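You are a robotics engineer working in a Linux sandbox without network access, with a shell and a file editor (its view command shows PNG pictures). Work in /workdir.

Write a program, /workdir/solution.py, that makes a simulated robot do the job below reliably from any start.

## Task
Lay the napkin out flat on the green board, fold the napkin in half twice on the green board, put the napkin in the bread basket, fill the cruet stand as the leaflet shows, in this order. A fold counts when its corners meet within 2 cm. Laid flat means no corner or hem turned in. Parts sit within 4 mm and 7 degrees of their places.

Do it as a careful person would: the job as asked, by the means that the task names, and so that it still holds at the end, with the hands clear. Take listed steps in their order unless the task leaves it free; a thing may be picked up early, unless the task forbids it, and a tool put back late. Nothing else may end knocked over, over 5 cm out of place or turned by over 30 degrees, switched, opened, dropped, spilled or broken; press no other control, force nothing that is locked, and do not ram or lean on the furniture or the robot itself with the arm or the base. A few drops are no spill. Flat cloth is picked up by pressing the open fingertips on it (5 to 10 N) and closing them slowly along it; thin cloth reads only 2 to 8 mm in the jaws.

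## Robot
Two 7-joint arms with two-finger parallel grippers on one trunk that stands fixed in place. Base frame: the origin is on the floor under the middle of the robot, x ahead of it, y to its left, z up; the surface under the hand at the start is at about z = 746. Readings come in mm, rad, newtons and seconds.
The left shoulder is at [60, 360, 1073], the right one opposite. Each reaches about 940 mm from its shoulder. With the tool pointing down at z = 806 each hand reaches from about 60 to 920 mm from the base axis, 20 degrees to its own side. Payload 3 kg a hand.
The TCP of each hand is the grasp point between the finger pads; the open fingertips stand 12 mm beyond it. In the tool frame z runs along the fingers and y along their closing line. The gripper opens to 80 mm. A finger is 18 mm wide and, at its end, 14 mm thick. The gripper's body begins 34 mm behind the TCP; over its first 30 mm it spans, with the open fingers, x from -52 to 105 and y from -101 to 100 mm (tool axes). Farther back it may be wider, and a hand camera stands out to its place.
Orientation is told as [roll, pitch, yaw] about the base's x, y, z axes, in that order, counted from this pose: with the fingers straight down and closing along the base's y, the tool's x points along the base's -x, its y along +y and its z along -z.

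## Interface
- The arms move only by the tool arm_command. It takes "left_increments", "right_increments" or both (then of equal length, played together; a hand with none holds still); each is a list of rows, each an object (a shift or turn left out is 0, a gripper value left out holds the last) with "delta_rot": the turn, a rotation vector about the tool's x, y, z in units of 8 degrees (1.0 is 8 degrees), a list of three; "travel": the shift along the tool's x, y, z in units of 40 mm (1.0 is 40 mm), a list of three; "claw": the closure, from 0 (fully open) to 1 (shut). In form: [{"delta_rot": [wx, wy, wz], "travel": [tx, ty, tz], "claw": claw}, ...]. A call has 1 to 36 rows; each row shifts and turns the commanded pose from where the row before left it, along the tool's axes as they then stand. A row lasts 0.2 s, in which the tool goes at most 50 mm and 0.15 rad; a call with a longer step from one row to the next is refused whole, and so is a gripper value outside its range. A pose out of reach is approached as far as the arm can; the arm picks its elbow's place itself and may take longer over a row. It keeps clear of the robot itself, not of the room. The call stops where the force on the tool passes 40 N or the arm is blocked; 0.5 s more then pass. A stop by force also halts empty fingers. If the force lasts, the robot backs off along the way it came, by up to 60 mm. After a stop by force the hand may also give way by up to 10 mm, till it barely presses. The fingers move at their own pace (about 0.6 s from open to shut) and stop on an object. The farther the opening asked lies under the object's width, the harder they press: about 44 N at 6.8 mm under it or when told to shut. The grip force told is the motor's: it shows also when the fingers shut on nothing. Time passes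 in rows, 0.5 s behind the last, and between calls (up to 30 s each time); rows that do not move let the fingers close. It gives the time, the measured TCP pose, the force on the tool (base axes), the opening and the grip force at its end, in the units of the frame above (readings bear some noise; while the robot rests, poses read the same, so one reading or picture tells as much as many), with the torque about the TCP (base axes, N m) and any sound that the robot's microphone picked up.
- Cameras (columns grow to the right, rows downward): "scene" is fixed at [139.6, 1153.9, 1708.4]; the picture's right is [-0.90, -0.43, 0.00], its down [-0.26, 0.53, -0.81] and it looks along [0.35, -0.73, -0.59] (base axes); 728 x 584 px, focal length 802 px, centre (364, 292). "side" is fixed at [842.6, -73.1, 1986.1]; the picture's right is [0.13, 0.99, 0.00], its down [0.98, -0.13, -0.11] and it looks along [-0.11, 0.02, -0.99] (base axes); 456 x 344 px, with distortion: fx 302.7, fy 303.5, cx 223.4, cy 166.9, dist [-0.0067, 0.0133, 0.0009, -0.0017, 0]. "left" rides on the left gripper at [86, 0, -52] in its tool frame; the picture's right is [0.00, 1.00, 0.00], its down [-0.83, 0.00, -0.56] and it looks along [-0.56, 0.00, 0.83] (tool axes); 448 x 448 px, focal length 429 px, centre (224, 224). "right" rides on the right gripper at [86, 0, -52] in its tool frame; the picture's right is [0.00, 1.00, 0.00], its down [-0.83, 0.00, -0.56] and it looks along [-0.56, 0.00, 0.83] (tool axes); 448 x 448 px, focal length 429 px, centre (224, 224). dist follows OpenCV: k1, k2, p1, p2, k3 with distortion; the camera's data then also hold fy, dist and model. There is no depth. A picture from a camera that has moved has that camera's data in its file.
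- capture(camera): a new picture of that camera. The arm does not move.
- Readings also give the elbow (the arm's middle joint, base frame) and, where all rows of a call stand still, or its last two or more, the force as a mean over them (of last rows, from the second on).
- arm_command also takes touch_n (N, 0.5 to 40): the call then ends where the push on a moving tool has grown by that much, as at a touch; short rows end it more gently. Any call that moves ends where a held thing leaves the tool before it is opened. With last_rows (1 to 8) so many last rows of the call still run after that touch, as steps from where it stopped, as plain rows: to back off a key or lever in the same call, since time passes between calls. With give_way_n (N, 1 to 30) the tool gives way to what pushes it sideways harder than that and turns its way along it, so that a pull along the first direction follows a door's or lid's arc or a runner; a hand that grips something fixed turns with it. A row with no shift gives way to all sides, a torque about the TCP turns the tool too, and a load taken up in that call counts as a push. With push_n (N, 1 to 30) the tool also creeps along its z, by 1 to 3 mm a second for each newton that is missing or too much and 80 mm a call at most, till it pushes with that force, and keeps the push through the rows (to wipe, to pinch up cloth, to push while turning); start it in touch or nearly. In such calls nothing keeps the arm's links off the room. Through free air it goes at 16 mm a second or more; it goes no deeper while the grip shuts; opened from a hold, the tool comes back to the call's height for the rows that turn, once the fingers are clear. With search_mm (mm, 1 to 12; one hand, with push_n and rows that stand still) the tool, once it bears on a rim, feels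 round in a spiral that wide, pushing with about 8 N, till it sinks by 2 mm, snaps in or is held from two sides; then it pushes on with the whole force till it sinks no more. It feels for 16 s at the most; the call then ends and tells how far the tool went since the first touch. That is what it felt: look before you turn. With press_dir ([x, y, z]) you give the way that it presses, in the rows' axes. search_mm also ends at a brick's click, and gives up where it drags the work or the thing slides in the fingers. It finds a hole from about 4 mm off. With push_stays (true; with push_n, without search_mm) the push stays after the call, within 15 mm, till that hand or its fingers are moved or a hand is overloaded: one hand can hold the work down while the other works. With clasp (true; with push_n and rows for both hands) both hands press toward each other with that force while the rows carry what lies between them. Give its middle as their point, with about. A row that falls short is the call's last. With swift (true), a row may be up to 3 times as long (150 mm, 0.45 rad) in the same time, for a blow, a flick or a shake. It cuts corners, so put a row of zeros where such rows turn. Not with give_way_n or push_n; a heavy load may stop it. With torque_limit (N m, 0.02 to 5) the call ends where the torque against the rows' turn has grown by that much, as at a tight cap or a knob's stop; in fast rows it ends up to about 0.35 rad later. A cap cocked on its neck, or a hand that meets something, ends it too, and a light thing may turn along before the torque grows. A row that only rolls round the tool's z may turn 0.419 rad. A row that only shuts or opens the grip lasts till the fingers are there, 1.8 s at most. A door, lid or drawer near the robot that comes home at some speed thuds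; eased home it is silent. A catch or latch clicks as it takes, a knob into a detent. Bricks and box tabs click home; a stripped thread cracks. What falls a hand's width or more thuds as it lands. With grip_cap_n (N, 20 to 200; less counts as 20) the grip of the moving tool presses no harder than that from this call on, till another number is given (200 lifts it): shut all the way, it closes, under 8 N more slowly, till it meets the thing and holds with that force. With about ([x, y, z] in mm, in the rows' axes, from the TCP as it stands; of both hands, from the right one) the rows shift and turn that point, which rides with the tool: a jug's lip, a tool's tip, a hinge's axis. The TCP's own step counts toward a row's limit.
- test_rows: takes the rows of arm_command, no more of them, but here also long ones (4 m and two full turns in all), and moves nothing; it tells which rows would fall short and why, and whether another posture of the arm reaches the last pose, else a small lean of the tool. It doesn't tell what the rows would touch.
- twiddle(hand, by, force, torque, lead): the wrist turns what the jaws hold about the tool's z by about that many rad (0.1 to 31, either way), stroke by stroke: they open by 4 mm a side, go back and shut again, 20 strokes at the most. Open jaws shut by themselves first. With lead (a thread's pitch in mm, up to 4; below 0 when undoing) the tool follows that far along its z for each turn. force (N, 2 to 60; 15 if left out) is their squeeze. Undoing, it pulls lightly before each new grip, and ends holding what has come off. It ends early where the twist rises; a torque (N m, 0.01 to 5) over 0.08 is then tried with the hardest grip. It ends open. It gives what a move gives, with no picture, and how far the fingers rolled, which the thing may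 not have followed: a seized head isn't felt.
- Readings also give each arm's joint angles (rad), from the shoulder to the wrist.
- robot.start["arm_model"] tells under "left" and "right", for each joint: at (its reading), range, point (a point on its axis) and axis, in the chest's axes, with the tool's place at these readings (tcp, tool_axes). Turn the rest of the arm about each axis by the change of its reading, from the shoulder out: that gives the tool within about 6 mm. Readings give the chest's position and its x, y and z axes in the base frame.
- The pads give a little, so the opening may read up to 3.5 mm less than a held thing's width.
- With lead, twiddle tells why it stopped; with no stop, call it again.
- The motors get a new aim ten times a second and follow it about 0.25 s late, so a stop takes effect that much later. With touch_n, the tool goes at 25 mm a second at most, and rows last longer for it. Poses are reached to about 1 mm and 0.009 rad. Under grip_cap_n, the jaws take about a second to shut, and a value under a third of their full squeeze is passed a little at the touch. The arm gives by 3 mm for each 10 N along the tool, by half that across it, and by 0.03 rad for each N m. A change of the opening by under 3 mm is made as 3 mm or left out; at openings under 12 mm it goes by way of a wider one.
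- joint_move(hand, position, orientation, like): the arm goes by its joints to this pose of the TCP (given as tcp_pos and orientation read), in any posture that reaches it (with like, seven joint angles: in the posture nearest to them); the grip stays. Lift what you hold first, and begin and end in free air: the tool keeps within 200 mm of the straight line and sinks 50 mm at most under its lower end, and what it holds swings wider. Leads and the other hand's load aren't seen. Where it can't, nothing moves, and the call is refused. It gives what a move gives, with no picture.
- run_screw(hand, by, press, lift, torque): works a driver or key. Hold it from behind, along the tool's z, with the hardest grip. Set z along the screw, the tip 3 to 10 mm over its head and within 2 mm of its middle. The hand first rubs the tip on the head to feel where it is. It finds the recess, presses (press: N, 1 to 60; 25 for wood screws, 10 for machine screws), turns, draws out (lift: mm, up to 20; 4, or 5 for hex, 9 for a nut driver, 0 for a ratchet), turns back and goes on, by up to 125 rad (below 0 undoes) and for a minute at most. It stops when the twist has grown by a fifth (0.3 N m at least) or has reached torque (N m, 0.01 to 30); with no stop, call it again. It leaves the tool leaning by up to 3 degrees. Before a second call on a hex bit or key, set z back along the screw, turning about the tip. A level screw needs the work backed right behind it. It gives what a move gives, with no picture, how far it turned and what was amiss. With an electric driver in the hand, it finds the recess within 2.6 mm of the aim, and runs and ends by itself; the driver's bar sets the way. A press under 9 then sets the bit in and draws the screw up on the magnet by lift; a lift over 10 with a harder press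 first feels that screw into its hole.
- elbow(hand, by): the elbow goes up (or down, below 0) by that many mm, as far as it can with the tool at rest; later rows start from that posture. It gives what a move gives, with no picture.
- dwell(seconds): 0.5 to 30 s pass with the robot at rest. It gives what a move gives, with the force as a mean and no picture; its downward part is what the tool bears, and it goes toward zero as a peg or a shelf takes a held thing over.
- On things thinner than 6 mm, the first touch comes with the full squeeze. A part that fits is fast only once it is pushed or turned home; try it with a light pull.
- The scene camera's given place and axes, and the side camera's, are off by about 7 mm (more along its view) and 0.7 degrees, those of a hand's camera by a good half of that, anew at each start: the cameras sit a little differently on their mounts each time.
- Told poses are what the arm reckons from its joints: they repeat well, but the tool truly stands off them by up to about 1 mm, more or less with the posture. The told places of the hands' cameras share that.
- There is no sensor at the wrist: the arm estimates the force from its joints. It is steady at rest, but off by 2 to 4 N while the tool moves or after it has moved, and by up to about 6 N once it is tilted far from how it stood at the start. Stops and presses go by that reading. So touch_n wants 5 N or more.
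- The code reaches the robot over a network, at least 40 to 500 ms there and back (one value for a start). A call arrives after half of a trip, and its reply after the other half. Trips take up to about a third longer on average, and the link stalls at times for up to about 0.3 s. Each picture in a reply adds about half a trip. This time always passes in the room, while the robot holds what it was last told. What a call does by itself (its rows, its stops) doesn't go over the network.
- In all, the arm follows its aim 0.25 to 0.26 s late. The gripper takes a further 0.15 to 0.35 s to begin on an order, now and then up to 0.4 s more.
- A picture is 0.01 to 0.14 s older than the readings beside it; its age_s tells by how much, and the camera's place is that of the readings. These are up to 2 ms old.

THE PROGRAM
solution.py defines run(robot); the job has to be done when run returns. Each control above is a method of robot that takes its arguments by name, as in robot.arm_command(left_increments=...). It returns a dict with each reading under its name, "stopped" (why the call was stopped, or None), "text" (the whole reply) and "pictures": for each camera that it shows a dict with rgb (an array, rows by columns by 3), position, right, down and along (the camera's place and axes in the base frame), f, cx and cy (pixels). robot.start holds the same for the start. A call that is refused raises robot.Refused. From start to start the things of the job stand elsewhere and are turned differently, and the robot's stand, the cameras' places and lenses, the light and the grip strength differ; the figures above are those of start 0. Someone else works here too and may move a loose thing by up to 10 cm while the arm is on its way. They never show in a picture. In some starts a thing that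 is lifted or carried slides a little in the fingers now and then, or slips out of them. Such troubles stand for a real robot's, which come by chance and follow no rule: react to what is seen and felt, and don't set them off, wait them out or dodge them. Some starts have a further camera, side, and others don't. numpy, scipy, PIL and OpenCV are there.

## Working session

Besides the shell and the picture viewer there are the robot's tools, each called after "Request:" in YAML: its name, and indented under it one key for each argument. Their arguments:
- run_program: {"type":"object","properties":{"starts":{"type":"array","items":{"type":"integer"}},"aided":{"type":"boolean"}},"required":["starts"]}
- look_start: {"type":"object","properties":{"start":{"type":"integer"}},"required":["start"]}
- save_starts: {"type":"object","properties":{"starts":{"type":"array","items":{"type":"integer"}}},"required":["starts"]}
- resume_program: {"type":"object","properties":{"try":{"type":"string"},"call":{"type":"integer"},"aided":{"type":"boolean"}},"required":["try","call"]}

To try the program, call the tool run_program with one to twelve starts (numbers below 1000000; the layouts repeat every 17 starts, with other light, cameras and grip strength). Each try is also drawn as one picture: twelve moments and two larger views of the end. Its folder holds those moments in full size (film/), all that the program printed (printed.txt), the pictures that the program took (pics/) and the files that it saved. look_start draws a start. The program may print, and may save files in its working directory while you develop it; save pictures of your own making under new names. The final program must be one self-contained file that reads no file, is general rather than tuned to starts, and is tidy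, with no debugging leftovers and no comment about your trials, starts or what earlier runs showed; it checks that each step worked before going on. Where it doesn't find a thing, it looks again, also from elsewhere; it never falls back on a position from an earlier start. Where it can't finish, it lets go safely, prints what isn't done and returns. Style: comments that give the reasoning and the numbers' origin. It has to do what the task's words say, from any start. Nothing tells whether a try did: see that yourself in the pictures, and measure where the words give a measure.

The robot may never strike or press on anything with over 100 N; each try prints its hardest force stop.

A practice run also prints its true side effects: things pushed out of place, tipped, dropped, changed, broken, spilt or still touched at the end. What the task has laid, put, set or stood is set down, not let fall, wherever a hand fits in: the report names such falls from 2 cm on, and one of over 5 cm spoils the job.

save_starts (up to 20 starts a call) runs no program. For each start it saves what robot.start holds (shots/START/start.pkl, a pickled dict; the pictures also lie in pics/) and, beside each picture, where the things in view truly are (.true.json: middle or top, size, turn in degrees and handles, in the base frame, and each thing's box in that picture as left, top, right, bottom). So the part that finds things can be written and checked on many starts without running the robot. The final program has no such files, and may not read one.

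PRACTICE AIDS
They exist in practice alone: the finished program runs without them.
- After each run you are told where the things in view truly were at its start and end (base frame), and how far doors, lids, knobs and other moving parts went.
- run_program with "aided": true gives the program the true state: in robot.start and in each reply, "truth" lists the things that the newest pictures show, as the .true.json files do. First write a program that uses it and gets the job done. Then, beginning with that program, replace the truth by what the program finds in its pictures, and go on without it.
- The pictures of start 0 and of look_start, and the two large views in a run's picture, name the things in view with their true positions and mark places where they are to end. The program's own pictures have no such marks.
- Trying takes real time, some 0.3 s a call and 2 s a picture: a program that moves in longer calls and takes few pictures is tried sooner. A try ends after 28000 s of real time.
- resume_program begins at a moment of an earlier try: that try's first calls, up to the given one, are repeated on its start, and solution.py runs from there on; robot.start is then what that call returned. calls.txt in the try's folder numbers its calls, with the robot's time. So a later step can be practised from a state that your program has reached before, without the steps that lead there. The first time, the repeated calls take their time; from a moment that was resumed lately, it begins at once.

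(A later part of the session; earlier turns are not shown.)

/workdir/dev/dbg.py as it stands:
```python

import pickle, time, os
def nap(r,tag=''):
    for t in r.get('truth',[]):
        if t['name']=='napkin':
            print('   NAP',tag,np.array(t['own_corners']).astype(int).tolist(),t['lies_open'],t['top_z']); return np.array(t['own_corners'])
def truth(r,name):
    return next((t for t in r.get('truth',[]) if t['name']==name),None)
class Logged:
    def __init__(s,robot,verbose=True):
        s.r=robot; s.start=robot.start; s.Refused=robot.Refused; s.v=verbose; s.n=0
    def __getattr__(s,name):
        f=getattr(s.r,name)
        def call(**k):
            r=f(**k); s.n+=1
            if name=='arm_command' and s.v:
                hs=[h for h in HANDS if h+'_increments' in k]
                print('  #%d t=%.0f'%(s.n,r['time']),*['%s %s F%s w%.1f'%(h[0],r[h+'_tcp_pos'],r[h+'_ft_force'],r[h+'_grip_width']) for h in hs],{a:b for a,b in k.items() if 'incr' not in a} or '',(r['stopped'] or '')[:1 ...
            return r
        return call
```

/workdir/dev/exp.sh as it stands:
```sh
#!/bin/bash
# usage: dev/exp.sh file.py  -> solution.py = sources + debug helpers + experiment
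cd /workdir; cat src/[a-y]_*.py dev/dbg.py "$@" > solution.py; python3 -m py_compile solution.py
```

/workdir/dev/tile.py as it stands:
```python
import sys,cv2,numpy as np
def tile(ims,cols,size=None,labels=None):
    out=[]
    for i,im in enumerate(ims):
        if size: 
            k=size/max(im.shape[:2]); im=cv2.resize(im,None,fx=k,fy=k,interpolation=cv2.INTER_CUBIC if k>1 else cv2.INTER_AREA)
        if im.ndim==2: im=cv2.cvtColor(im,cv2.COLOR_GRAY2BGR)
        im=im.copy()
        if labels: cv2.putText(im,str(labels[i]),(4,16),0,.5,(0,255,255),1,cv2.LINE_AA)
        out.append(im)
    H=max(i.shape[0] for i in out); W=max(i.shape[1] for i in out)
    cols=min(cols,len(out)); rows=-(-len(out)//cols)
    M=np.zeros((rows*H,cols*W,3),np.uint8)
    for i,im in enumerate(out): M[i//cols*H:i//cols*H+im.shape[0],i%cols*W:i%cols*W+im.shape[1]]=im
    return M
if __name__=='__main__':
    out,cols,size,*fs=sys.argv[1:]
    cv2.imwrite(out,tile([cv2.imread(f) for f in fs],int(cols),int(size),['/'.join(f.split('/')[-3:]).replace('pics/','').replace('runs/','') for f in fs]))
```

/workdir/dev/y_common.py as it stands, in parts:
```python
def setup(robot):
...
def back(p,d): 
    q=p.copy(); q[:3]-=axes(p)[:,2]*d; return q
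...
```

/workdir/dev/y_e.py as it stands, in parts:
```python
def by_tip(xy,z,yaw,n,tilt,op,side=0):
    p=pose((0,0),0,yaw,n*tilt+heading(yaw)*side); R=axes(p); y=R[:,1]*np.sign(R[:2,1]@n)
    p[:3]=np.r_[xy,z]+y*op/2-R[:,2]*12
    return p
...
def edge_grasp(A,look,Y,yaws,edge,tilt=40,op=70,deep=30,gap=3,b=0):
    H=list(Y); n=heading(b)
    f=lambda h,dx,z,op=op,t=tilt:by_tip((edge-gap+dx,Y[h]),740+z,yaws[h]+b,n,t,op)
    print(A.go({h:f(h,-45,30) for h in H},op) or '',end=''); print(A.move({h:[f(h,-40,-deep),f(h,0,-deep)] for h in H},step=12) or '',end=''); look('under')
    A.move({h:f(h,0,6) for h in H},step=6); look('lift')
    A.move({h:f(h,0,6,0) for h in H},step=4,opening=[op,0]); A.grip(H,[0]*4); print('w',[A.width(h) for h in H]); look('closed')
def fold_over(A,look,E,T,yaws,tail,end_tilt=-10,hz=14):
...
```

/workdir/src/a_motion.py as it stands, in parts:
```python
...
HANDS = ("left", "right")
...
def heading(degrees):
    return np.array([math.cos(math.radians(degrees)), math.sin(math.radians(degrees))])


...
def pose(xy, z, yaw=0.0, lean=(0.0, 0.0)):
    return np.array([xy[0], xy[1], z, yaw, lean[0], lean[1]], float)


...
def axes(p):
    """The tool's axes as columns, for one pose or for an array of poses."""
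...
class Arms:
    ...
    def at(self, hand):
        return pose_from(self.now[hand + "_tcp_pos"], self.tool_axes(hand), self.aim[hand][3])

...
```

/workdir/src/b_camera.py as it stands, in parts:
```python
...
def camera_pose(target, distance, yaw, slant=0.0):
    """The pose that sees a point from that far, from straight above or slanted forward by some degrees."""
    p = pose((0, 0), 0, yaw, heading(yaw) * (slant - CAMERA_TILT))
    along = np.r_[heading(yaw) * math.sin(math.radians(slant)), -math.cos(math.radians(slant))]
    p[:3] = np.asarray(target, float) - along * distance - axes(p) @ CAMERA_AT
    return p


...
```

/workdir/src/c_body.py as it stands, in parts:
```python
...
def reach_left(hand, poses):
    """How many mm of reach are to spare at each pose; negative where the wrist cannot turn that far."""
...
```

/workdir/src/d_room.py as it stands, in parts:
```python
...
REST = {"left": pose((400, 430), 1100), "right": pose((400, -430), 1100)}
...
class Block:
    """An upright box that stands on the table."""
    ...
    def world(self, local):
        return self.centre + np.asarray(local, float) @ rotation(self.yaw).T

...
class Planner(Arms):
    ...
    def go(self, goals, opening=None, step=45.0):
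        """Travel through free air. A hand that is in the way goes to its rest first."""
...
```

View /workdir/view/a.png

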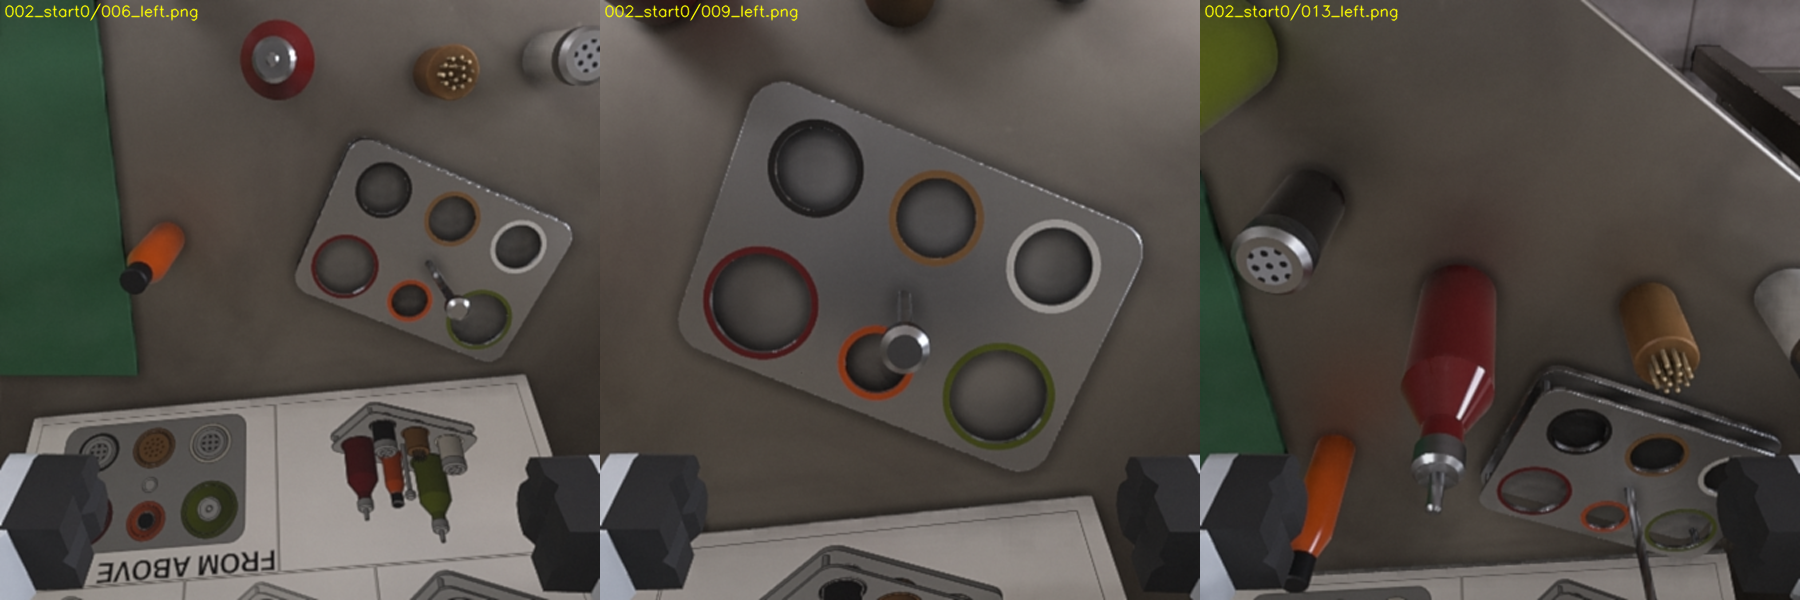

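```bash
cd /workdir; cat > dev/z1.py <<'EOF'
def run(robot):
    robot=Logged(robot,0); A,B=setup(robot); A.obstacles[0]=Block(B.world((0,612)),0,(600,400),885)
    T={t['name']:t for t in robot.capture(camera='scene')['truth']}; log=[]
    def shot(h,tag,target,d,yaw,slant):
        p=camera_pose(target,d,yaw,slant); s=A.go({h:p},80)
        r=robot.capture(camera=h); print(tag,h,p.round().tolist(),reach_left(h,p).round(),s or '')
        log.append(dict(tag=tag,hand=h,pic=r['pictures'][h],truth=r['truth']))
    c=[*B.centre,746]
    for h,k in (('right',1),('left',-1)):
        shot(h,'cal',np.add(c,(-15,0,0)),500,180*k,0)
        shot(h,'cal',c,480,90*k,10)
        shot(h,'cal',c,520,10*k,25)
        shot(h,'cal',np.add(c,(-120,-110*k,0)),260,45*k,20)
        A.go({h:REST[h]})
    s=T['cruet stand']; sc=(s.get('centre') or s['top'])[:2]; h='left'
    shot(h,'stand',[*sc,765],260,0,10); shot(h,'stand',[*sc,765],260,-90,10); shot(h,'stand',[*sc,765],260,-170,0)
    shot(h,'standside',[*sc,800],300,-22,58)
    shot(h,'side',[520,320,810],290,-60,66)
    shot(h,'side',[606,480,790],290,0,62)
    shot(h,'side',[731,284,790],260,-30,62)
    shot(h,'leaflet',[965,375,873],480,5,62)
    pickle.dump(log,open('log.pkl','wb'))
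EOF
dev/exp.sh dev/y_common.py dev/z1.py
```

```text
(no output)
```

Request:
run_program:
  starts: [0]
  aided: true

```text
start 0: the program ran to its end; ended at 70 s after 36 calls; force stops 0; side effects: none; picture: runs/053_start0/film.png
truly, at the start (base frame, mm): napkin middle [586.0, -309.0, 758.0], its own corners [[638.0, -295.0, 740.0], [674.0, -344.0, 762.0], [602.0, -392.0, 778.0], [512.0, -215.0, 741.0]], 29% lying open; green board top [645.0, 40.0, 746.0], turned 90.0 degrees; bread basket top [860.0, -352.0, 745.0], turned -89.0 degrees; cruet stand middle [739.0, 482.0, 796.0], turned -112.0 degrees; oil cruet middle [476.0, 279.0, 810.0], turned -132.0 degrees; chilli oil bottle middle [731.0, 284.0, 789.0], turned -150.0 degrees; vinegar cruet middle [606.0, 373.0, 810.0], turned -104.0 degrees; salt shaker middle [603.0, 552.0, 773.0], turned 129.0 degrees; toothpick holder middle [612.0, 479.0, 771.0], turned -154.0 degrees; pepper shaker middle [548.0, 302.0, 773.0], turned 99.0 degrees; cruet stand leaflet middle [965.0, 375.0, 873.0], turned -84.0 degrees
truly, at the end (base frame, mm): napkin middle [586.0, -309.0, 758.0], its own corners [[638.0, -295.0, 740.0], [674.0, -344.0, 762.0], [602.0, -392.0, 778.0], [512.0, -215.0, 741.0]], 29% lying open; green board top [645.0, 40.0, 746.0], turned 90.0 degrees; bread basket top [860.0, -352.0, 745.0], turned -89.0 degrees; cruet stand middle [739.0, 482.0, 796.0], turned -112.0 degrees; oil cruet middle [476.0, 279.0, 810.0], turned -132.0 degrees; chilli oil bottle middle [731.0, 284.0, 789.0], turned -150.0 degrees; vinegar cruet middle [606.0, 373.0, 810.0], turned -104.0 degrees; salt shaker middle [603.0, 552.0, 773.0], turned 129.0 degrees; toothpick holder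 middle [612.0, 479.0, 771.0], turned -154.0 degrees; pepper shaker middle [548.0, 302.0, 773.0], turned 99.0 degrees; cruet stand leaflet middle [965.0, 375.0, 873.0], turned -84.0 degrees
cal right [588.0, 40.0, 1155.0, 180.0, 34.0, -0.0] 180.0 
cal right [645.0, 14.0, 1136.0, 90.0, -0.0, -24.0] 7.0 
cal right [504.0, 15.0, 1152.0, 10.0, -9.0, -2.0] 118.0 
cal right [512.0, -83.0, 919.0, 45.0, -10.0, -10.0] 220.0 
cal left [588.0, 40.0, 1155.0, -180.0, 34.0, 0.0] 228.0 
cal left [645.0, 66.0, 1136.0, -90.0, -0.0, 24.0] 52.0 
cal left [504.0, 65.0, 1152.0, -10.0, -9.0, 2.0] 158.0 
cal left [512.0, 163.0, 919.0, -45.0, -10.0, 10.0] 259.0 
stand left [751.0, 482.0, 938.0, 0.0, -24.0, -0.0] 8.0 
stand left [739.0, 470.0, 938.0, -90.0, -0.0, 24.0] 125.0 
stand left [698.0, 475.0, 934.0, -170.0, 34.0, 6.0] 260.0 
standside left [596.0, 540.0, 946.0, -22.0, 22.0, -9.0] 297.0 
side left [438.0, 462.0, 929.0, -60.0, 16.0, -27.0] 427.0 
side left [450.0, 480.0, 920.0, 0.0, 28.0, 0.0] 481.0 
side left [619.0, 349.0, 906.0, -30.0, 24.0, -14.0] 323.0 
leaflet left [643.0, 347.0, 1092.0, 5.0, 28.0, 2.0] 279.0
```

```bash
cd /workdir; ls runs/053_start0; P=runs/053_start0/pics; python3 dev/tile.py view/a.png 4 448 $(ls $P/*_right.png $P/*_left.png | grep -v /000 | sort)
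```

```text
calls.txt
film
film.png
log.pkl
pics
printed.txt
solution.py
```

View /workdir/view/a.png

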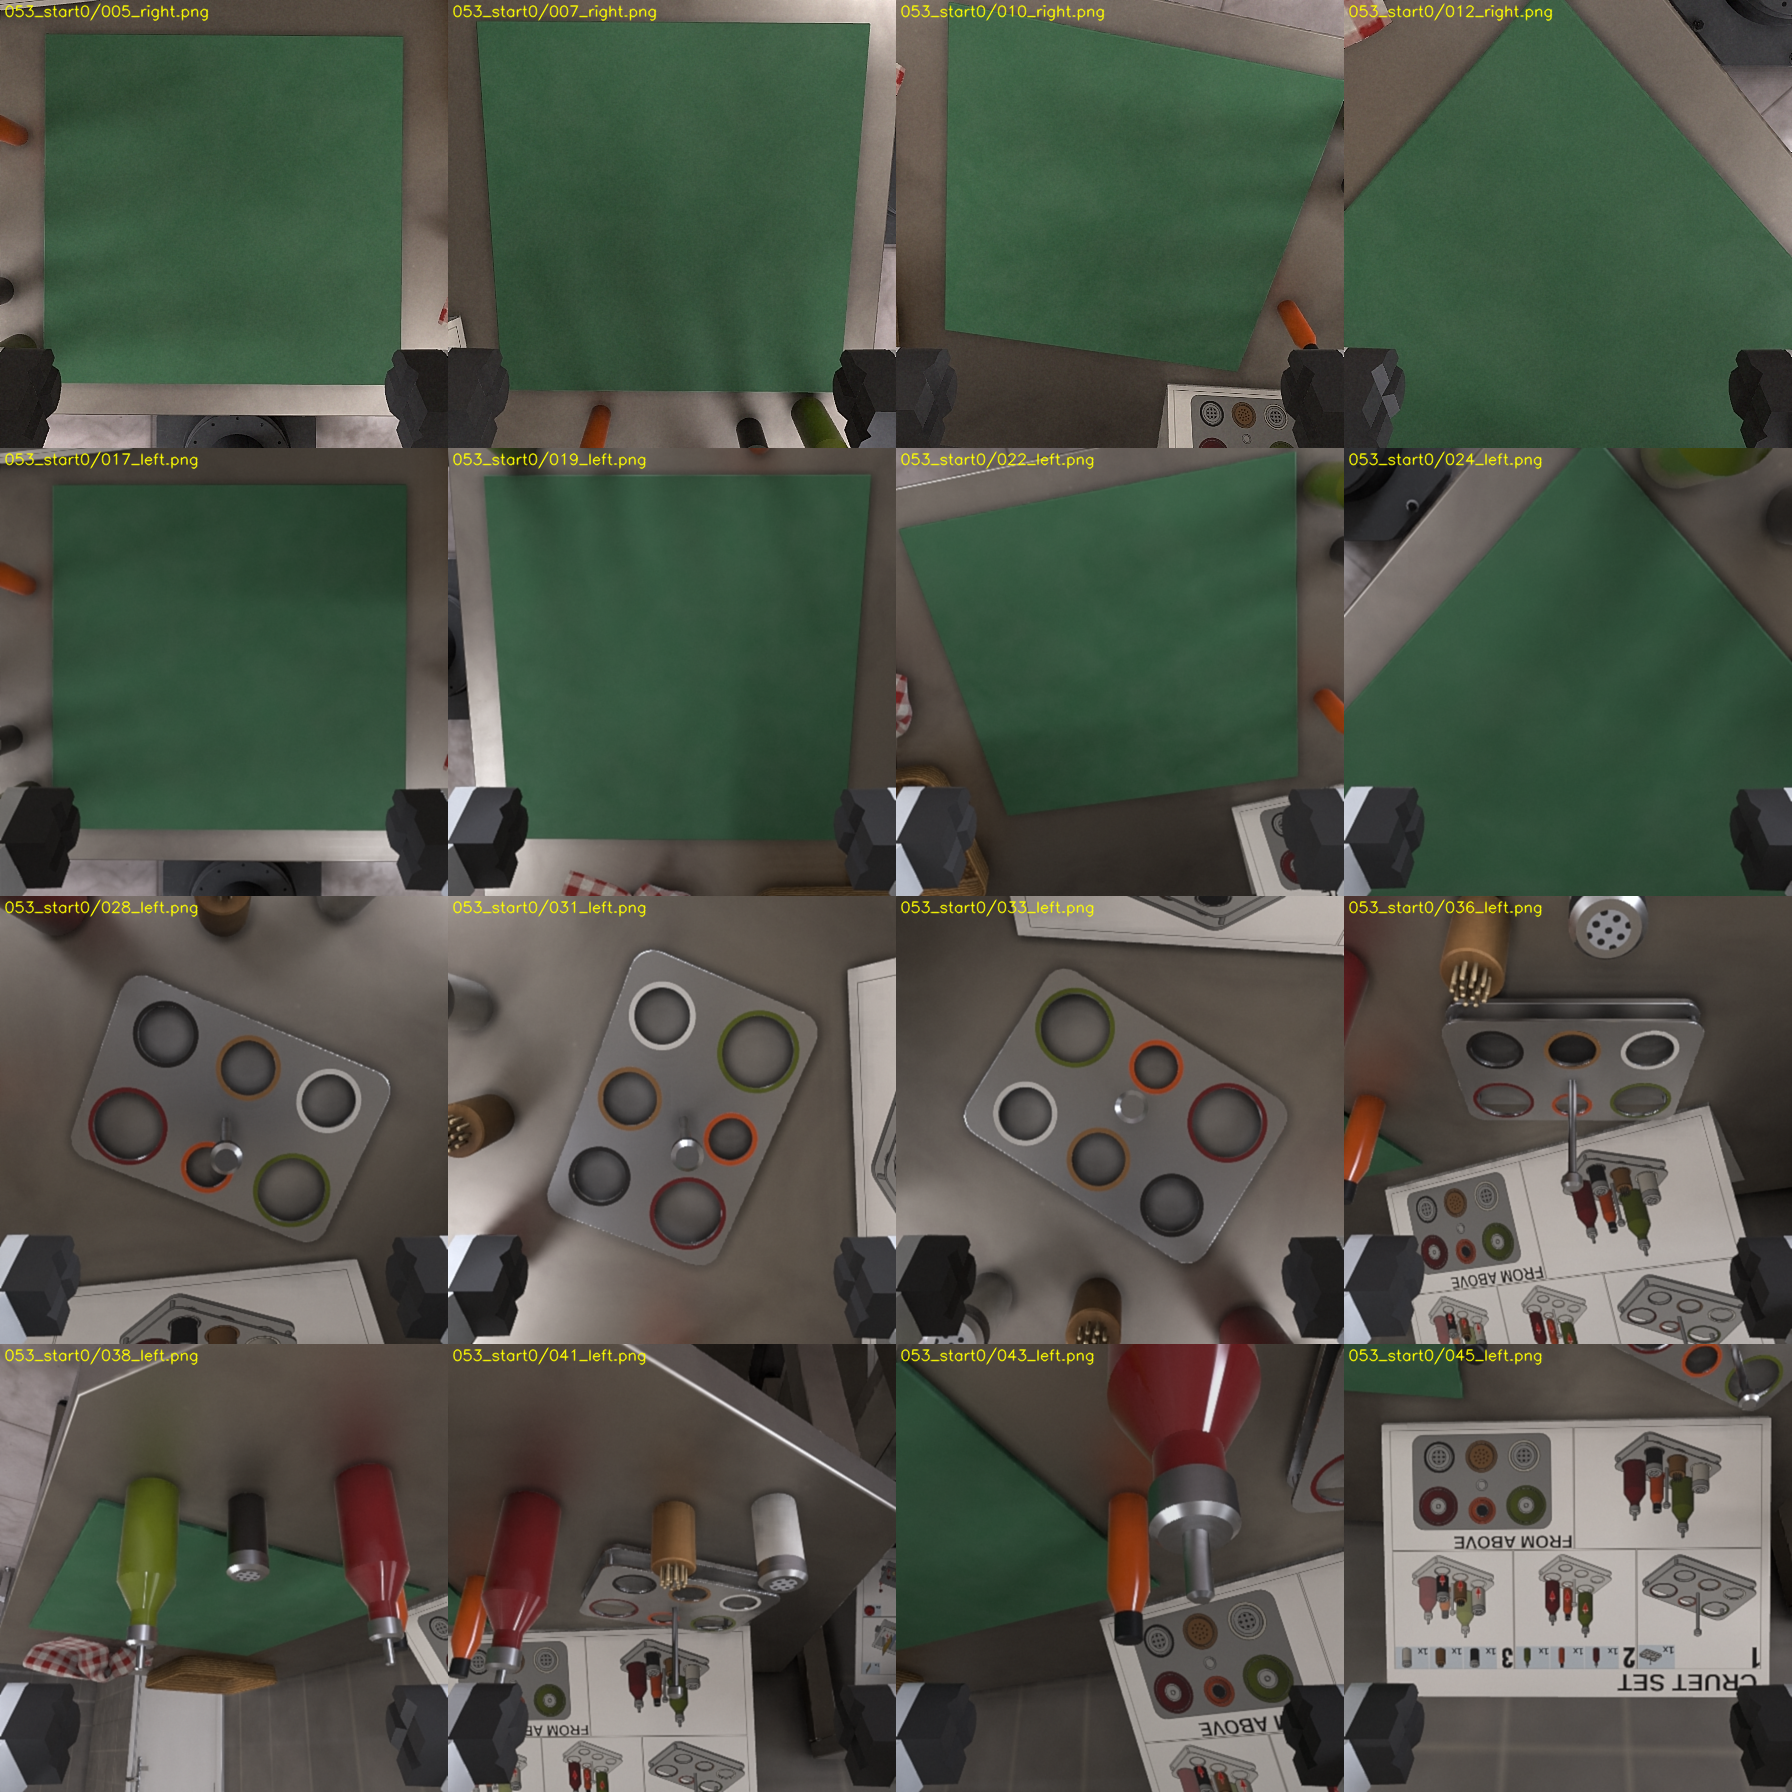

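```bash
cd /workdir; python3 - <<'EOF'
import pickle,glob
for s in range(17):
    S=pickle.load(open(f'shots/{s}/start.pkl','rb'))
    print(s,[(k,round(p['f']),p['rgb'].shape[:2],'D' if p.get('dist') is not None else '') for k,p in S['pictures'].items()],S['chest position'],S['left_tcp_pos'],S['right_tcp_pos'])
EOF
cat > dev/z2.py <<'EOF'
def run(robot):
    robot=Logged(robot,0); A,B=setup(robot); A.obstacles=A.obstacles[1:]+[Block(B.world((0,628)),0,(600,400),885)]
    edge=B.centre[0]-245; yaws={'left':-90,'right':90}; look=lambda tag:print(tag,[(A.at(h)-A.aim[h]).round(1).tolist() for h in HANDS],[A.now[h+'_joint angles'] for h in HANDS] if tag=='under' else '')
    Y={'left':B.centre[1]+125,'right':B.centre[1]-125}
    edge_grasp(A,look,Y,yaws,edge)
    robot.capture(camera='scene')
    fold_over(A,look,{h:np.array([edge-20,Y[h]]) for h in Y},{h:np.array([edge+316,Y[h]]) for h in Y},yaws,{h:16 for h in Y})
    A.go({'left':REST['left']})
    Y={'right':B.centre[1]}
    edge_grasp(A,look,Y,yaws,edge)
    fold_over(A,look,{h:np.array([edge-20,Y[h]]) for h in Y},{h:np.array([edge+316,Y[h]]) for h in Y},yaws,{h:16 for h in Y})
EOF
dev/exp.sh dev/y_common.py dev/y_e.py dev/z2.py
```

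```text
0 [('scene', 802, (584, 728), ''), ('right', 429, (448, 448), ''), ('left', 429, (448, 448), ''), ('side', 303, (344, 456), 'D')] [-0.0, -0.0, 1073.1] [604.5, 309.9, 1065.5] [542.2, -134.0, 1078.9]
1 [('scene', 802, (584, 728), ''), ('right', 429, (448, 448), ''), ('left', 429, (448, 448), ''), ('side', 380, (344, 456), 'D')] [-0.1, 0.0, 1072.9] [605.7, 253.9, 1081.6] [569.1, -208.5, 1084.6]
2 [('scene', 698, (584, 728), ''), ('right', 429, (448, 448), ''), ('left', 429, (448, 448), ''), ('side', 323, (344, 456), 'D')] [0.2, 0.0, 1073.0] [600.4, 213.8, 1028.3] [600.5, -237.5, 1020.2]
3 [('scene', 668, (584, 728), ''), ('right', 429, (448, 448), ''), ('left', 429, (448, 448), ''), ('side', 396, (344, 456), 'D')] [0.1, -0.1, 1072.9] [556.8, 365.9, 1066.5] [613.7, -149.8, 1052.5]
4 [('scene', 607, (584, 728), ''), ('right', 429, (448, 448), ''), ('left', 429, (448, 448), ''), ('side', 307, (344, 456), 'D')] [-0.1, -0.1, 1073.0] [604.4, 178.8, 1083.4] [638.2, -265.8, 1062.8]
5 [('scene', 687, (584, 728), ''), ('right', 429, (448, 448), ''), ('left', 429, (448, 448), ''), ('side', 468, (344, 456), 'D')] [-0.1, -0.0, 1073.1] [375.1, 637.3, 1007.2] [607.8, -317.2, 1026.4]
6 [('scene', 623, (584, 728), ''), ('right', 429, (448, 448), ''), ('left', 429, (448, 448), ''), ('side', 356, (344, 456), 'D')] [-0.2, 0.2, 1073.1] [537.8, 248.4, 1057.7] [505.5, -237.8, 1028.4]
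7 [('scene', 704, (584, 728), ''), ('right', 429, (448, 448), ''), ('left', 429, (448, 448), ''), ('side', 468, (344, 456), 'D')] [-0.1, -0.1, 1072.8] [354.7, 659.0, 1032.2] [538.7, -155.3, 1046.0]
8 [('scene', 596, (584, 728), ''), ('right', 429, (448, 448), ''), ('left', 429, (448, 448), ''), ('side', 315, (344, 456), 'D')] [0.0, 0.1, 1072.8] [641.5, 206.7, 1046.1] [562.0, -341.4, 1059.7]
9 [('scene', 802, (584, 728), ''), ('right', 429, (448, 448), ''), ('left', 429, (448, 448), ''), ('side', 289, (344, 456), 'D')] [0.1, -0.0, 1073.1] [598.3, 284.0, 1075.2] [623.9, -141.7, 1030.9]
10 [('scene', 633, (584, 728), ''), ('right', 429, (448, 448), ''), ('left', 429, (448, 448), ''), ('side', 468, (344, 456), 'D')] [-0.1, -0.1, 1073.0] [586.8, 230.8, 1036.5] [494.5, -232.7, 1085.0]
11 [('scene', 802, (584, 728), ''), ('right', 429, (448, 448), ''), ('left', 429, (448, 448), ''), ('side', 393, (344, 456), 'D')] [-0.1, 0.0, 1073.2] [549.3, 314.0, 1018.4] [659.3, -209.0, 988.2]
12 [('scene', 802, (584, 728), ''), ('right', 429, (448, 448), ''), ('left', 429, (448, 448), ''), ('side', 414, (344, 456), 'D')] [-0.1, -0.1, 1073.1] [606.9, 261.8, 986.1] [614.2, -123.2, 990.9]
13 [('scene', 694, (584, 728), ''), ('right', 429, (448, 448), ''), ('left', 429, (448, 448), ''), ('side', 386, (344, 456), 'D')] [0.2, 0.0, 1072.9] [542.3, 344.3, 1010.7] [656.0, -189.4, 1076.6]
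14 [('scene', 756, (584, 728), ''), ('right', 429, (448, 448), ''), ('left', 429, (448, 448), ''), ('side', 300, (344, 456), 'D')] [-0.1, 0.1, 1073.0] [552.4, 385.3, 1000.2] [504.4, -143.5, 1057.4]
15 [('scene', 615, (584, 728), ''), ('right', 429, (448, 448), ''), ('left', 429, (448, 448), ''), ('side', 390, (344, 456), 'D')] [-0.1, -0.1, 1073.0] [580.9, 235.8, 1006.6] [577.3, -253.5, 993.8]
16 [('scene', 670, (584, 728), ''), ('right', 429, (448, 448), ''), ('left', 429, (448, 448), ''), ('side', 389, (344, 456), 'D')] [0.0, -0.1, 1072.7] [516.1, 284.9, 1079.1] [635.2, -184.7, 1038.8]
```

Request:
run_program:
  starts: [10,8]
  aided: true

```text
start 10: the program ran to its end; ended at 50 s after 23 calls; force stops 0; side effects: none; picture: runs/054_start10/film.png
truly, at the start (base frame, mm): napkin middle [404.0, -351.0, 756.0], its own corners [[445.0, -323.0, 741.0], [507.0, -377.0, 742.0], [435.0, -461.0, 741.0], [297.0, -278.0, 741.0]], 28% lying open; green board top [495.0, -10.0, 746.0], turned 90.0 degrees; bread basket top [742.0, -357.0, 745.0], turned -70.0 degrees; cruet stand middle [601.0, 306.0, 796.0], turned 109.0 degrees; oil cruet middle [494.0, 487.0, 810.0], turned 157.0 degrees; chilli oil bottle middle [312.0, 235.0, 789.0], turned -155.0 degrees; vinegar cruet middle [318.0, 295.0, 810.0], turned -21.0 degrees; salt shaker middle [368.0, 222.0, 773.0], turned 136.0 degrees; toothpick holder middle [398.0, 298.0, 771.0], turned -5.0 degrees; pepper shaker middle [375.0, 361.0, 773.0], turned -111.0 degrees; cruet stand leaflet middle [807.0, 253.0, 873.0], turned -88.0 degrees; bread basket middle [742.0, -357.0, 760.0], turned -70.0 degrees
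truly, at the end (base frame, mm): napkin middle [404.0, -351.0, 756.0], its own corners [[445.0, -323.0, 741.0], [507.0, -377.0, 742.0], [435.0, -461.0, 741.0], [297.0, -278.0, 741.0]], 28% lying open; green board top [495.0, -10.0, 746.0], turned 90.0 degrees; cruet stand middle [601.0, 306.0, 796.0], turned 109.0 degrees; oil cruet middle [494.0, 487.0, 810.0], turned 157.0 degrees; chilli oil bottle middle [312.0, 235.0, 789.0], turned -155.0 degrees; vinegar cruet middle [318.0, 295.0, 810.0], turned -21.0 degrees; salt shaker middle [368.0, 222.0, 773.0], turned 136.0 degrees; toothpick holder middle [398.0, 298.0, 771.0], turned -5.0 degrees; pepper shaker middle [375.0, 361.0, 773.0], turned -111.0 degrees; cruet stand leaflet middle [807.0, 253.0, 873.0], turned -88.0 degrees; bread basket middle [742.0, -357.0, 760.0], turned -70.0 degrees
the left hand fell short by 151 mmthe left hand fell short by 166 mmunder [[0.0, 0.0, 0.0, 0.0, 0.0, 0.0], [0.0, 0.0, 0.4, 0.0, 0.0, 0.0]] [[0.436, -0.302, 0.168, 2.976, -1.426, 0.229, 0.838], [-0.133, -1.536, 1.569, 3.033, 1.569, 1.072, -1.065]]
lift [[-0.3, -0.1, -0.3, -0.1, 0.2, 0.2], [-0.1, 1.3, 0.5, 0.4, -0.2, 0.4]] 
w [0.0, 0.0]
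closed [[0.0, 0.0, 0.0, 0.0, 0.0, 0.0], [0.0, 0.0, 0.0, 0.0, 0.0, 0.0]] 
near [[-1.2, 0.7, -0.5, 0.1, 0.1, -0.1], [0.0, 0.0, 0.0, 0.0, 0.0, 0.0]] 
down [[-0.8, 0.6, -0.3, 0.1, 0.2, -0.1], [-0.1, 0.2, 0.1, -0.2, 0.1, 0.0]] 
open [[-1.2, 0.0, -0.1, -0.0, -0.1, -0.1], [0.1, 0.4, 0.1, -0.1, -0.1, 0.0]] 
free [[-1.1, 0.5, -0.1, -0.0, -0.1, -0.1], [0.1, 0.4, -0.2, -0.2, -0.1, 0.0]] 
the right hand fell short by 56 mmunder [[0.5, -0.3, -0.1, -0.1, -0.1, 0.0], [0.0, 0.0, 0.3, 0.0, 0.0, 0.0]] [[-0.024, -0.667, -0.162, 2.611, -0.101, 1.194, -0.117], [-0.297, -1.147, 2.217, 2.637, 1.33, 0.248, -0.799]]
lift [[0.5, -0.2, -0.2, -0.1, -0.1, 0.0], [-0.4, 0.3, -0.4, 0.3, -0.3, 0.1]] 
w [0.0]
closed [[0.5, -0.2, -0.2, -0.1, -0.1, 0.0], [0.1, 0.0, 0.0, 0.0, 0.0, 0.0]] 
near [[0.3, -0.2, -0.1, -0.1, -0.1, 0.0], [-0.4, -0.8, 0.1, 0.0, -0.0, -0.0]] 
down [[0.4, -0.2, -0.1, -0.1, -0.1, 0.0], [0.1, -0.4, 0.4, 0.0, 0.1, 0.1]] 
open [[0.5, -0.2, -0.2, -0.1, -0.1, 0.0], [0.3, -0.3, 0.5, 0.0, -0.2, 0.2]] 
free [[0.5, -0.2, -0.2, -0.1, -0.1, 0.0], [0.2, -0.8, 0.7, 0.0, -0.2, 0.2]]

start 8: the program ran to its end; ended at 48 s after 23 calls; force stops 0; side effects: none; picture: runs/054_start8/film.png
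truly, at the start (base frame, mm): napkin middle [607.0, -441.0, 756.0], its own corners [[656.0, -415.0, 741.0], [699.0, -469.0, 749.0], [631.0, -557.0, 741.0], [491.0, -367.0, 743.0]], 32% lying open; green board top [695.0, -60.0, 746.0], turned 90.0 degrees; bread basket top [930.0, -409.0, 745.0], turned -93.0 degrees; cruet stand middle [802.0, 292.0, 796.0], turned -20.0 degrees; oil cruet middle [637.0, 192.0, 810.0], turned 117.0 degrees; chilli oil bottle middle [563.0, 221.0, 789.0], turned 71.0 degrees; vinegar cruet middle [582.0, 325.0, 810.0], turned -96.0 degrees; salt shaker middle [634.0, 258.0, 773.0], turned -62.0 degrees; toothpick holder middle [822.0, 442.0, 771.0], turned -64.0 degrees; pepper shaker middle [703.0, 167.0, 773.0], turned -72.0 degrees; cruet stand leaflet middle [1032.0, 272.0, 873.0], turned -94.0 degrees
truly, at the end (base frame, mm): napkin middle [607.0, -441.0, 756.0], its own corners [[656.0, -415.0, 741.0], [699.0, -469.0, 749.0], [631.0, -557.0, 741.0], [491.0, -367.0, 743.0]], 32% lying open; green board top [695.0, -60.0, 746.0], turned 90.0 degrees; bread basket top [930.0, -409.0, 745.0], turned -93.0 degrees; cruet stand middle [802.0, 292.0, 796.0], turned -20.0 degrees; oil cruet middle [637.0, 192.0, 810.0], turned 117.0 degrees; chilli oil bottle middle [563.0, 221.0, 789.0], turned 71.0 degrees; vinegar cruet middle [582.0, 325.0, 810.0], turned -96.0 degrees; salt shaker middle [634.0, 258.0, 773.0], turned -62.0 degrees; toothpick holder middle [822.0, 442.0, 771.0], turned -64.0 degrees; pepper shaker middle [703.0, 167.0, 773.0], turned -72.0 degrees; bread basket middle [930.0, -409.0, 760.0], turned -93.0 degrees; cruet stand leaflet middle [1032.0, 272.0, 873.0], turned -94.0 degrees
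under [[0.8, -0.4, -0.3, 0.3, 0.1, 0.2], [-0.6, 0.1, -0.2, -0.2, -0.0, 0.1]] [[0.447, 0.569, 0.208, 2.309, -2.159, 0.586, 1.112], [-0.475, 0.674, 0.773, 2.539, -2.498, 0.808, 0.92]]
lift [[0.3, 0.0, -0.1, 0.4, 0.1, 0.1], [0.8, 0.5, -0.2, -0.2, 0.1, 0.1]] 
w [0.0, 0.0]
closed [[0.9, -0.3, -0.2, -0.0, 0.2, -0.3], [0.3, 0.5, 0.1, -0.3, -0.1, -0.1]] 
near [[0.7, -0.3, 1.1, -0.2, -0.2, -0.3], [-0.1, -0.2, 0.4, 0.1, -0.1, 0.2]] 
down [[0.4, -0.7, -0.1, -0.1, -0.1, -0.2], [-0.1, 0.2, -0.0, 0.0, -0.1, 0.2]] 
open [[0.2, 0.0, -0.4, -0.1, 0.1, 0.0], [0.3, 0.1, -0.1, -0.1, -0.1, 0.0]] 
free [[0.5, 0.2, -0.6, -0.1, 0.1, 0.0], [-0.1, -0.5, -0.3, -0.1, -0.1, 0.0]] 
under [[0.4, -0.2, -0.3, 0.1, 0.0, 0.0], [0.1, -0.1, 0.0, -0.2, -0.1, -0.3]] [[-0.393, -0.667, 0.168, 2.609, 0.11, 1.194, -0.3], [0.033, 0.67, 0.607, 2.337, -2.175, 0.784, 0.942]]
lift [[0.4, -0.2, -0.3, 0.1, 0.0, 0.0], [-0.1, 0.3, -0.3, -0.2, -0.1, -0.3]] 
w [0.0]
closed [[0.4, -0.2, -0.3, 0.1, 0.0, 0.0], [0.0, 0.5, 0.1, 0.0, -0.0, 0.0]] 
near [[0.5, -0.2, -0.3, 0.1, -0.0, 0.1], [0.6, 0.2, -0.2, -0.2, -0.3, -0.1]] 
down [[0.3, -0.1, -0.3, 0.1, -0.0, 0.1], [-0.1, -0.2, 0.3, -0.1, -0.1, -0.1]] 
open [[0.4, -0.1, -0.3, 0.1, 0.0, 0.0], [0.1, 0.0, 0.2, -0.1, -0.1, 0.0]] 
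free [[0.6, -0.3, -0.3, 0.1, 0.0, 0.0], [0.5, -0.3, -0.6, -0.1, -0.1, 0.0]]
```

```bash
cd /workdir; python3 - <<'EOF'
import pickle
S=pickle.load(open('shots/10/start.pkl','rb'))
print(S['arm_model']['left'])
EOF
cat > dev/z2.py <<'EOF'
def rows_of(start,path):
    track=np.vstack([start,*path]); frames=axes(track); back=frames[:-1].transpose(0,2,1)
    shifts=np.einsum("nij,nj->ni",back,np.diff(track[:,:3],axis=0))/40
    turns=Rotation.from_matrix(back@frames[1:]).as_rotvec(degrees=True)/8
    return [{"travel":s.tolist(),"delta_rot":t.tolist()} for s,t in zip(shifts,turns)]
def run(robot):
    robot=Logged(robot,0); A,B=setup(robot); A.obstacles=A.obstacles[1:]+[Block(B.world((0,628)),0,(600,400),885)]
    edge=B.centre[0]-245; n=heading(0); first=True
    for h,k in (('left',1),):
      y=B.centre[1]+125*k
      for yaw in (-90*k,90*k):
        print(A.go({h:pose((edge+60,y),900,yaw)},70))
        for tilt in (20,25,30,35,40):
          for side in (0,-20,20):
            f=lambda dx,z:by_tip((edge-3+dx,y),740+z,yaw,n,tilt,75,side)
            t0=time.time(); r=robot.test_rows(**{h+'_increments':rows_of(A.aim[h],[f(-18,20),f(-15,-22),f(0,-22),f(0,6)])})
            if first: print(r.keys()); first=False
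            print(yaw,tilt,side,r['text'][:230].replace('\n',' '))
EOF
dev/exp.sh dev/y_common.py dev/y_e.py dev/z2.py
```

```text
{'at': [0.15254, 0.02042, 0.08849, 2.13681, -0.00192, 0.98437, 0.24173], 'range': [[-2.86234, 2.86234], [-1.72788, 1.72788], [-2.86234, 2.86234], [0.10472, 3.03687], [-2.86234, 2.86234], [-0.57596, 3.12414], [-3.64774, 2.07694]], 'point': [[60.0, 360.0, 0.0], [60.0, 360.0, 0.0], [66.4, 359.0, 315.9], [146.5, 339.3, 314.3], [501.4, 251.9, 170.5], [501.4, 251.9, 170.5], [586.8, 230.8, 63.5]], 'axis': [[0.0, 0.0, -1.0], [0.1519, 0.9884, 0.0], [-0.0202, 0.0031, -0.9998], [0.2386, 0.9711, -0.0018], [-0.8087, 0.1997, 0.5533], [0.2396, 0.9709, -0.0002], [-0.0001, 0.0002, 1.0]], 'slides': [False, False, False, False, False, False, False], 'tcp': [586.8, 230.8, -36.5], 'tool_axes': [[-1.0, 0.0002, -0.0001], [0.0002, 1.0, -0.0002], [0.0001, -0.0002, -1.0]]}
```

Request:
run_program:
  starts: [10]
  aided: true

```text
start 10: the program ran to its end; ended at 7 s after 33 calls; force stops 0; side effects: none; picture: runs/055_start10/film.png
truly, at the start (base frame, mm): napkin middle [404.0, -351.0, 756.0], its own corners [[445.0, -323.0, 741.0], [507.0, -377.0, 742.0], [435.0, -461.0, 741.0], [297.0, -278.0, 741.0]], 28% lying open; green board top [495.0, -10.0, 746.0], turned 90.0 degrees; bread basket top [742.0, -357.0, 745.0], turned -70.0 degrees; cruet stand middle [601.0, 306.0, 796.0], turned 109.0 degrees; oil cruet middle [494.0, 487.0, 810.0], turned 157.0 degrees; chilli oil bottle middle [312.0, 235.0, 789.0], turned -155.0 degrees; vinegar cruet middle [318.0, 295.0, 810.0], turned -21.0 degrees; salt shaker middle [368.0, 222.0, 773.0], turned 136.0 degrees; toothpick holder middle [398.0, 298.0, 771.0], turned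 -5.0 degrees; pepper shaker middle [375.0, 361.0, 773.0], turned -111.0 degrees; cruet stand leaflet middle [807.0, 253.0, 873.0], turned -88.0 degrees; bread basket middle [742.0, -357.0, 760.0], turned -70.0 degrees
truly, at the end (base frame, mm): napkin middle [404.0, -351.0, 756.0], its own corners [[445.0, -323.0, 741.0], [507.0, -377.0, 742.0], [435.0, -461.0, 741.0], [297.0, -278.0, 741.0]], 28% lying open; green board top [495.0, -10.0, 746.0], turned 90.0 degrees; bread basket top [742.0, -357.0, 745.0], turned -70.0 degrees; cruet stand middle [601.0, 306.0, 796.0], turned 109.0 degrees; oil cruet middle [494.0, 487.0, 810.0], turned 157.0 degrees; chilli oil bottle middle [312.0, 235.0, 789.0], turned -155.0 degrees; vinegar cruet middle [318.0, 295.0, 810.0], turned -21.0 degrees; salt shaker middle [368.0, 222.0, 773.0], turned 136.0 degrees; toothpick holder middle [398.0, 298.0, 771.0], turned -5.0 degrees; pepper shaker middle [375.0, 361.0, 773.0], turned -111.0 degrees; bread basket middle [742.0, -357.0, 760.0], turned -70.0 degrees
nother posture of the arm reaches the last pose)
None
90 20 0 every row is in reach
90 20 -20 left hand would fall short: row 2 (row 2: the arm would meet the robot's body; short by 7.0 mm and 0.0 rad; another posture of the arm reaches the last pose)
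90 20 20 left hand would fall short: row 2 (row 2: the arm would meet the robot's body; short by 9.0 mm and 0.0 rad; another posture of the arm reaches the last pose)
90 25 0 left hand would fall short: row 2 (row 2: the arm would meet the robot's body; short by 8.0 mm and 0.0 rad; another posture of the arm reaches the last pose)
90 25 -20 left hand would fall short: row 2, 3 (row 2: the arm would meet the robot's body; short by 14.0 mm and 0.0 rad; another posture of the arm reaches the last pose)
90 25 20 left hand would fall short: row 2, 3 (row 2: the arm would meet the robot's body; short by 14.0 mm and 0.0 rad; another posture of the arm reaches the last pose)
90 30 0 left hand would fall short: row 2, 3 (row 2: the arm would meet the robot's body; short by 14.0 mm and 0.0 rad; another posture of the arm reaches the last pose)
90 30 -20 left hand would fall short: row 2, 3 (row 2: the arm would meet the robot's body; short by 20.0 mm and 0.0 rad; another posture of the arm reaches the last pose)
90 30 20 left hand would fall short: row 2, 3 (row 2: the arm would meet the robot's body; short by 21.0 mm and 0.0 rad; another posture of the arm reaches the last pose)
90 35 0 left hand would fall short: row 2, 3 (row 2: the arm would meet the robot's body; short by 21.0 mm and 0.0 rad; another posture of the arm reaches the last pose)
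90 35 -20 left hand would fall short: row 2, 3 (row 2: the arm would meet the robot's body; short by 26.0 mm and 0.0 rad; another posture of the arm reaches the last pose)
90 35 20 left hand would fall short: row 1, 2, 3, 4 (row 1: joint 7 at its end (1 is at the shoulder); short by 12.0 mm and 0.07 rad; another posture of the arm reaches the last pose)
90 40 0 left hand would fall short: row 2, 3 (row 2: the arm would meet the robot's body; short by 28.0 mm and 0.0 rad; another posture of the arm reaches the last pose)
90 40 -20 left hand would fall short: row 2, 3, 4 (row 2: the arm would meet the robot's body; short by 33.0 mm and 0.0 rad; another posture of the arm reaches the last pose)
90 40 20 left hand would fall short: row 1, 2, 3, 4 (row 1: joint 2, 7 at its end (1 is at the shoulder); short by 19.0 mm and 0.122 rad; another posture of the arm reaches the last pose)
```

```bash
cd /workdir; head -17 runs/055_start10/printed.txt | cut -c1-200 | sed 's/left hand would fall short//'
```

```text
None
dict_keys(['stopped', 'text', 'every row is in reach', 'truth', 'pictures'])
-90 20 0 every row is in reach
-90 20 -20 : row 2 (row 2: the arm would meet the robot's body; short by 8.0 mm and 0.0 rad; another posture of the arm reaches the last pose)
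-90 20 20 : row 2 (row 2: the arm would meet the robot's body; short by 7.0 mm and 0.0 rad; another posture of the arm reaches the last pose)
-90 25 0 : row 2, 3 (row 2: the arm would meet the robot's body; short by 8.0 mm and 0.0 rad; another posture of the arm reaches the last pose)
-90 25 -20 : row 2, 3 (row 2: the arm would meet the robot's body; short by 14.0 mm and 0.0 rad; another posture of the arm reaches the last pose)
-90 25 20 : row 2, 3 (row 2: the arm would meet the robot's body; short by 13.0 mm and 0.0 rad; another posture of the arm reaches the last pose)
-90 30 0 : row 2, 3 (row 2: the arm would meet the robot's body; short by 14.0 mm and 0.0 rad; another posture of the arm reaches the last pose)
-90 30 -20 : row 2, 3 (row 2: the arm would meet the robot's body; short by 21.0 mm and 0.0 rad; another posture of the arm reaches the last pose)
-90 30 20 : row 2, 3 (row 2: the arm would meet the robot's body; short by 20.0 mm and 0.0 rad; another posture of the arm reaches the last pose)
-90 35 0 : row 2, 3 (row 2: the arm would meet the robot's body; short by 21.0 mm and 0.0 rad; another posture of the arm reaches the last pose)
-90 35 -20 : row 2, 3 (row 2: the arm would meet the robot's body; short by 28.0 mm and 0.0 rad; another posture of the arm reaches the last pose)
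-90 35 20 : row 2, 3 (row 2: the arm would meet the robot's body; short by 26.0 mm and 0.0 rad; another posture of the arm reaches the last pose)
-90 40 0 : row 2, 3 (row 2: the arm would meet the robot's body; short by 26.0 mm and 0.0 rad; another posture of the arm reaches the last pose)
-90 40 -20 : row 2, 3, 4 (row 2: the arm would meet the robot's body; short by 33.0 mm and 0.0 rad; another posture of the arm reaches the last pose)
-90 40 20 : row 2, 3, 4 (row 2: the arm would meet the robot's body; short by 32.0 mm and 0.0 rad; another posture of the arm reaches the last pose)
```

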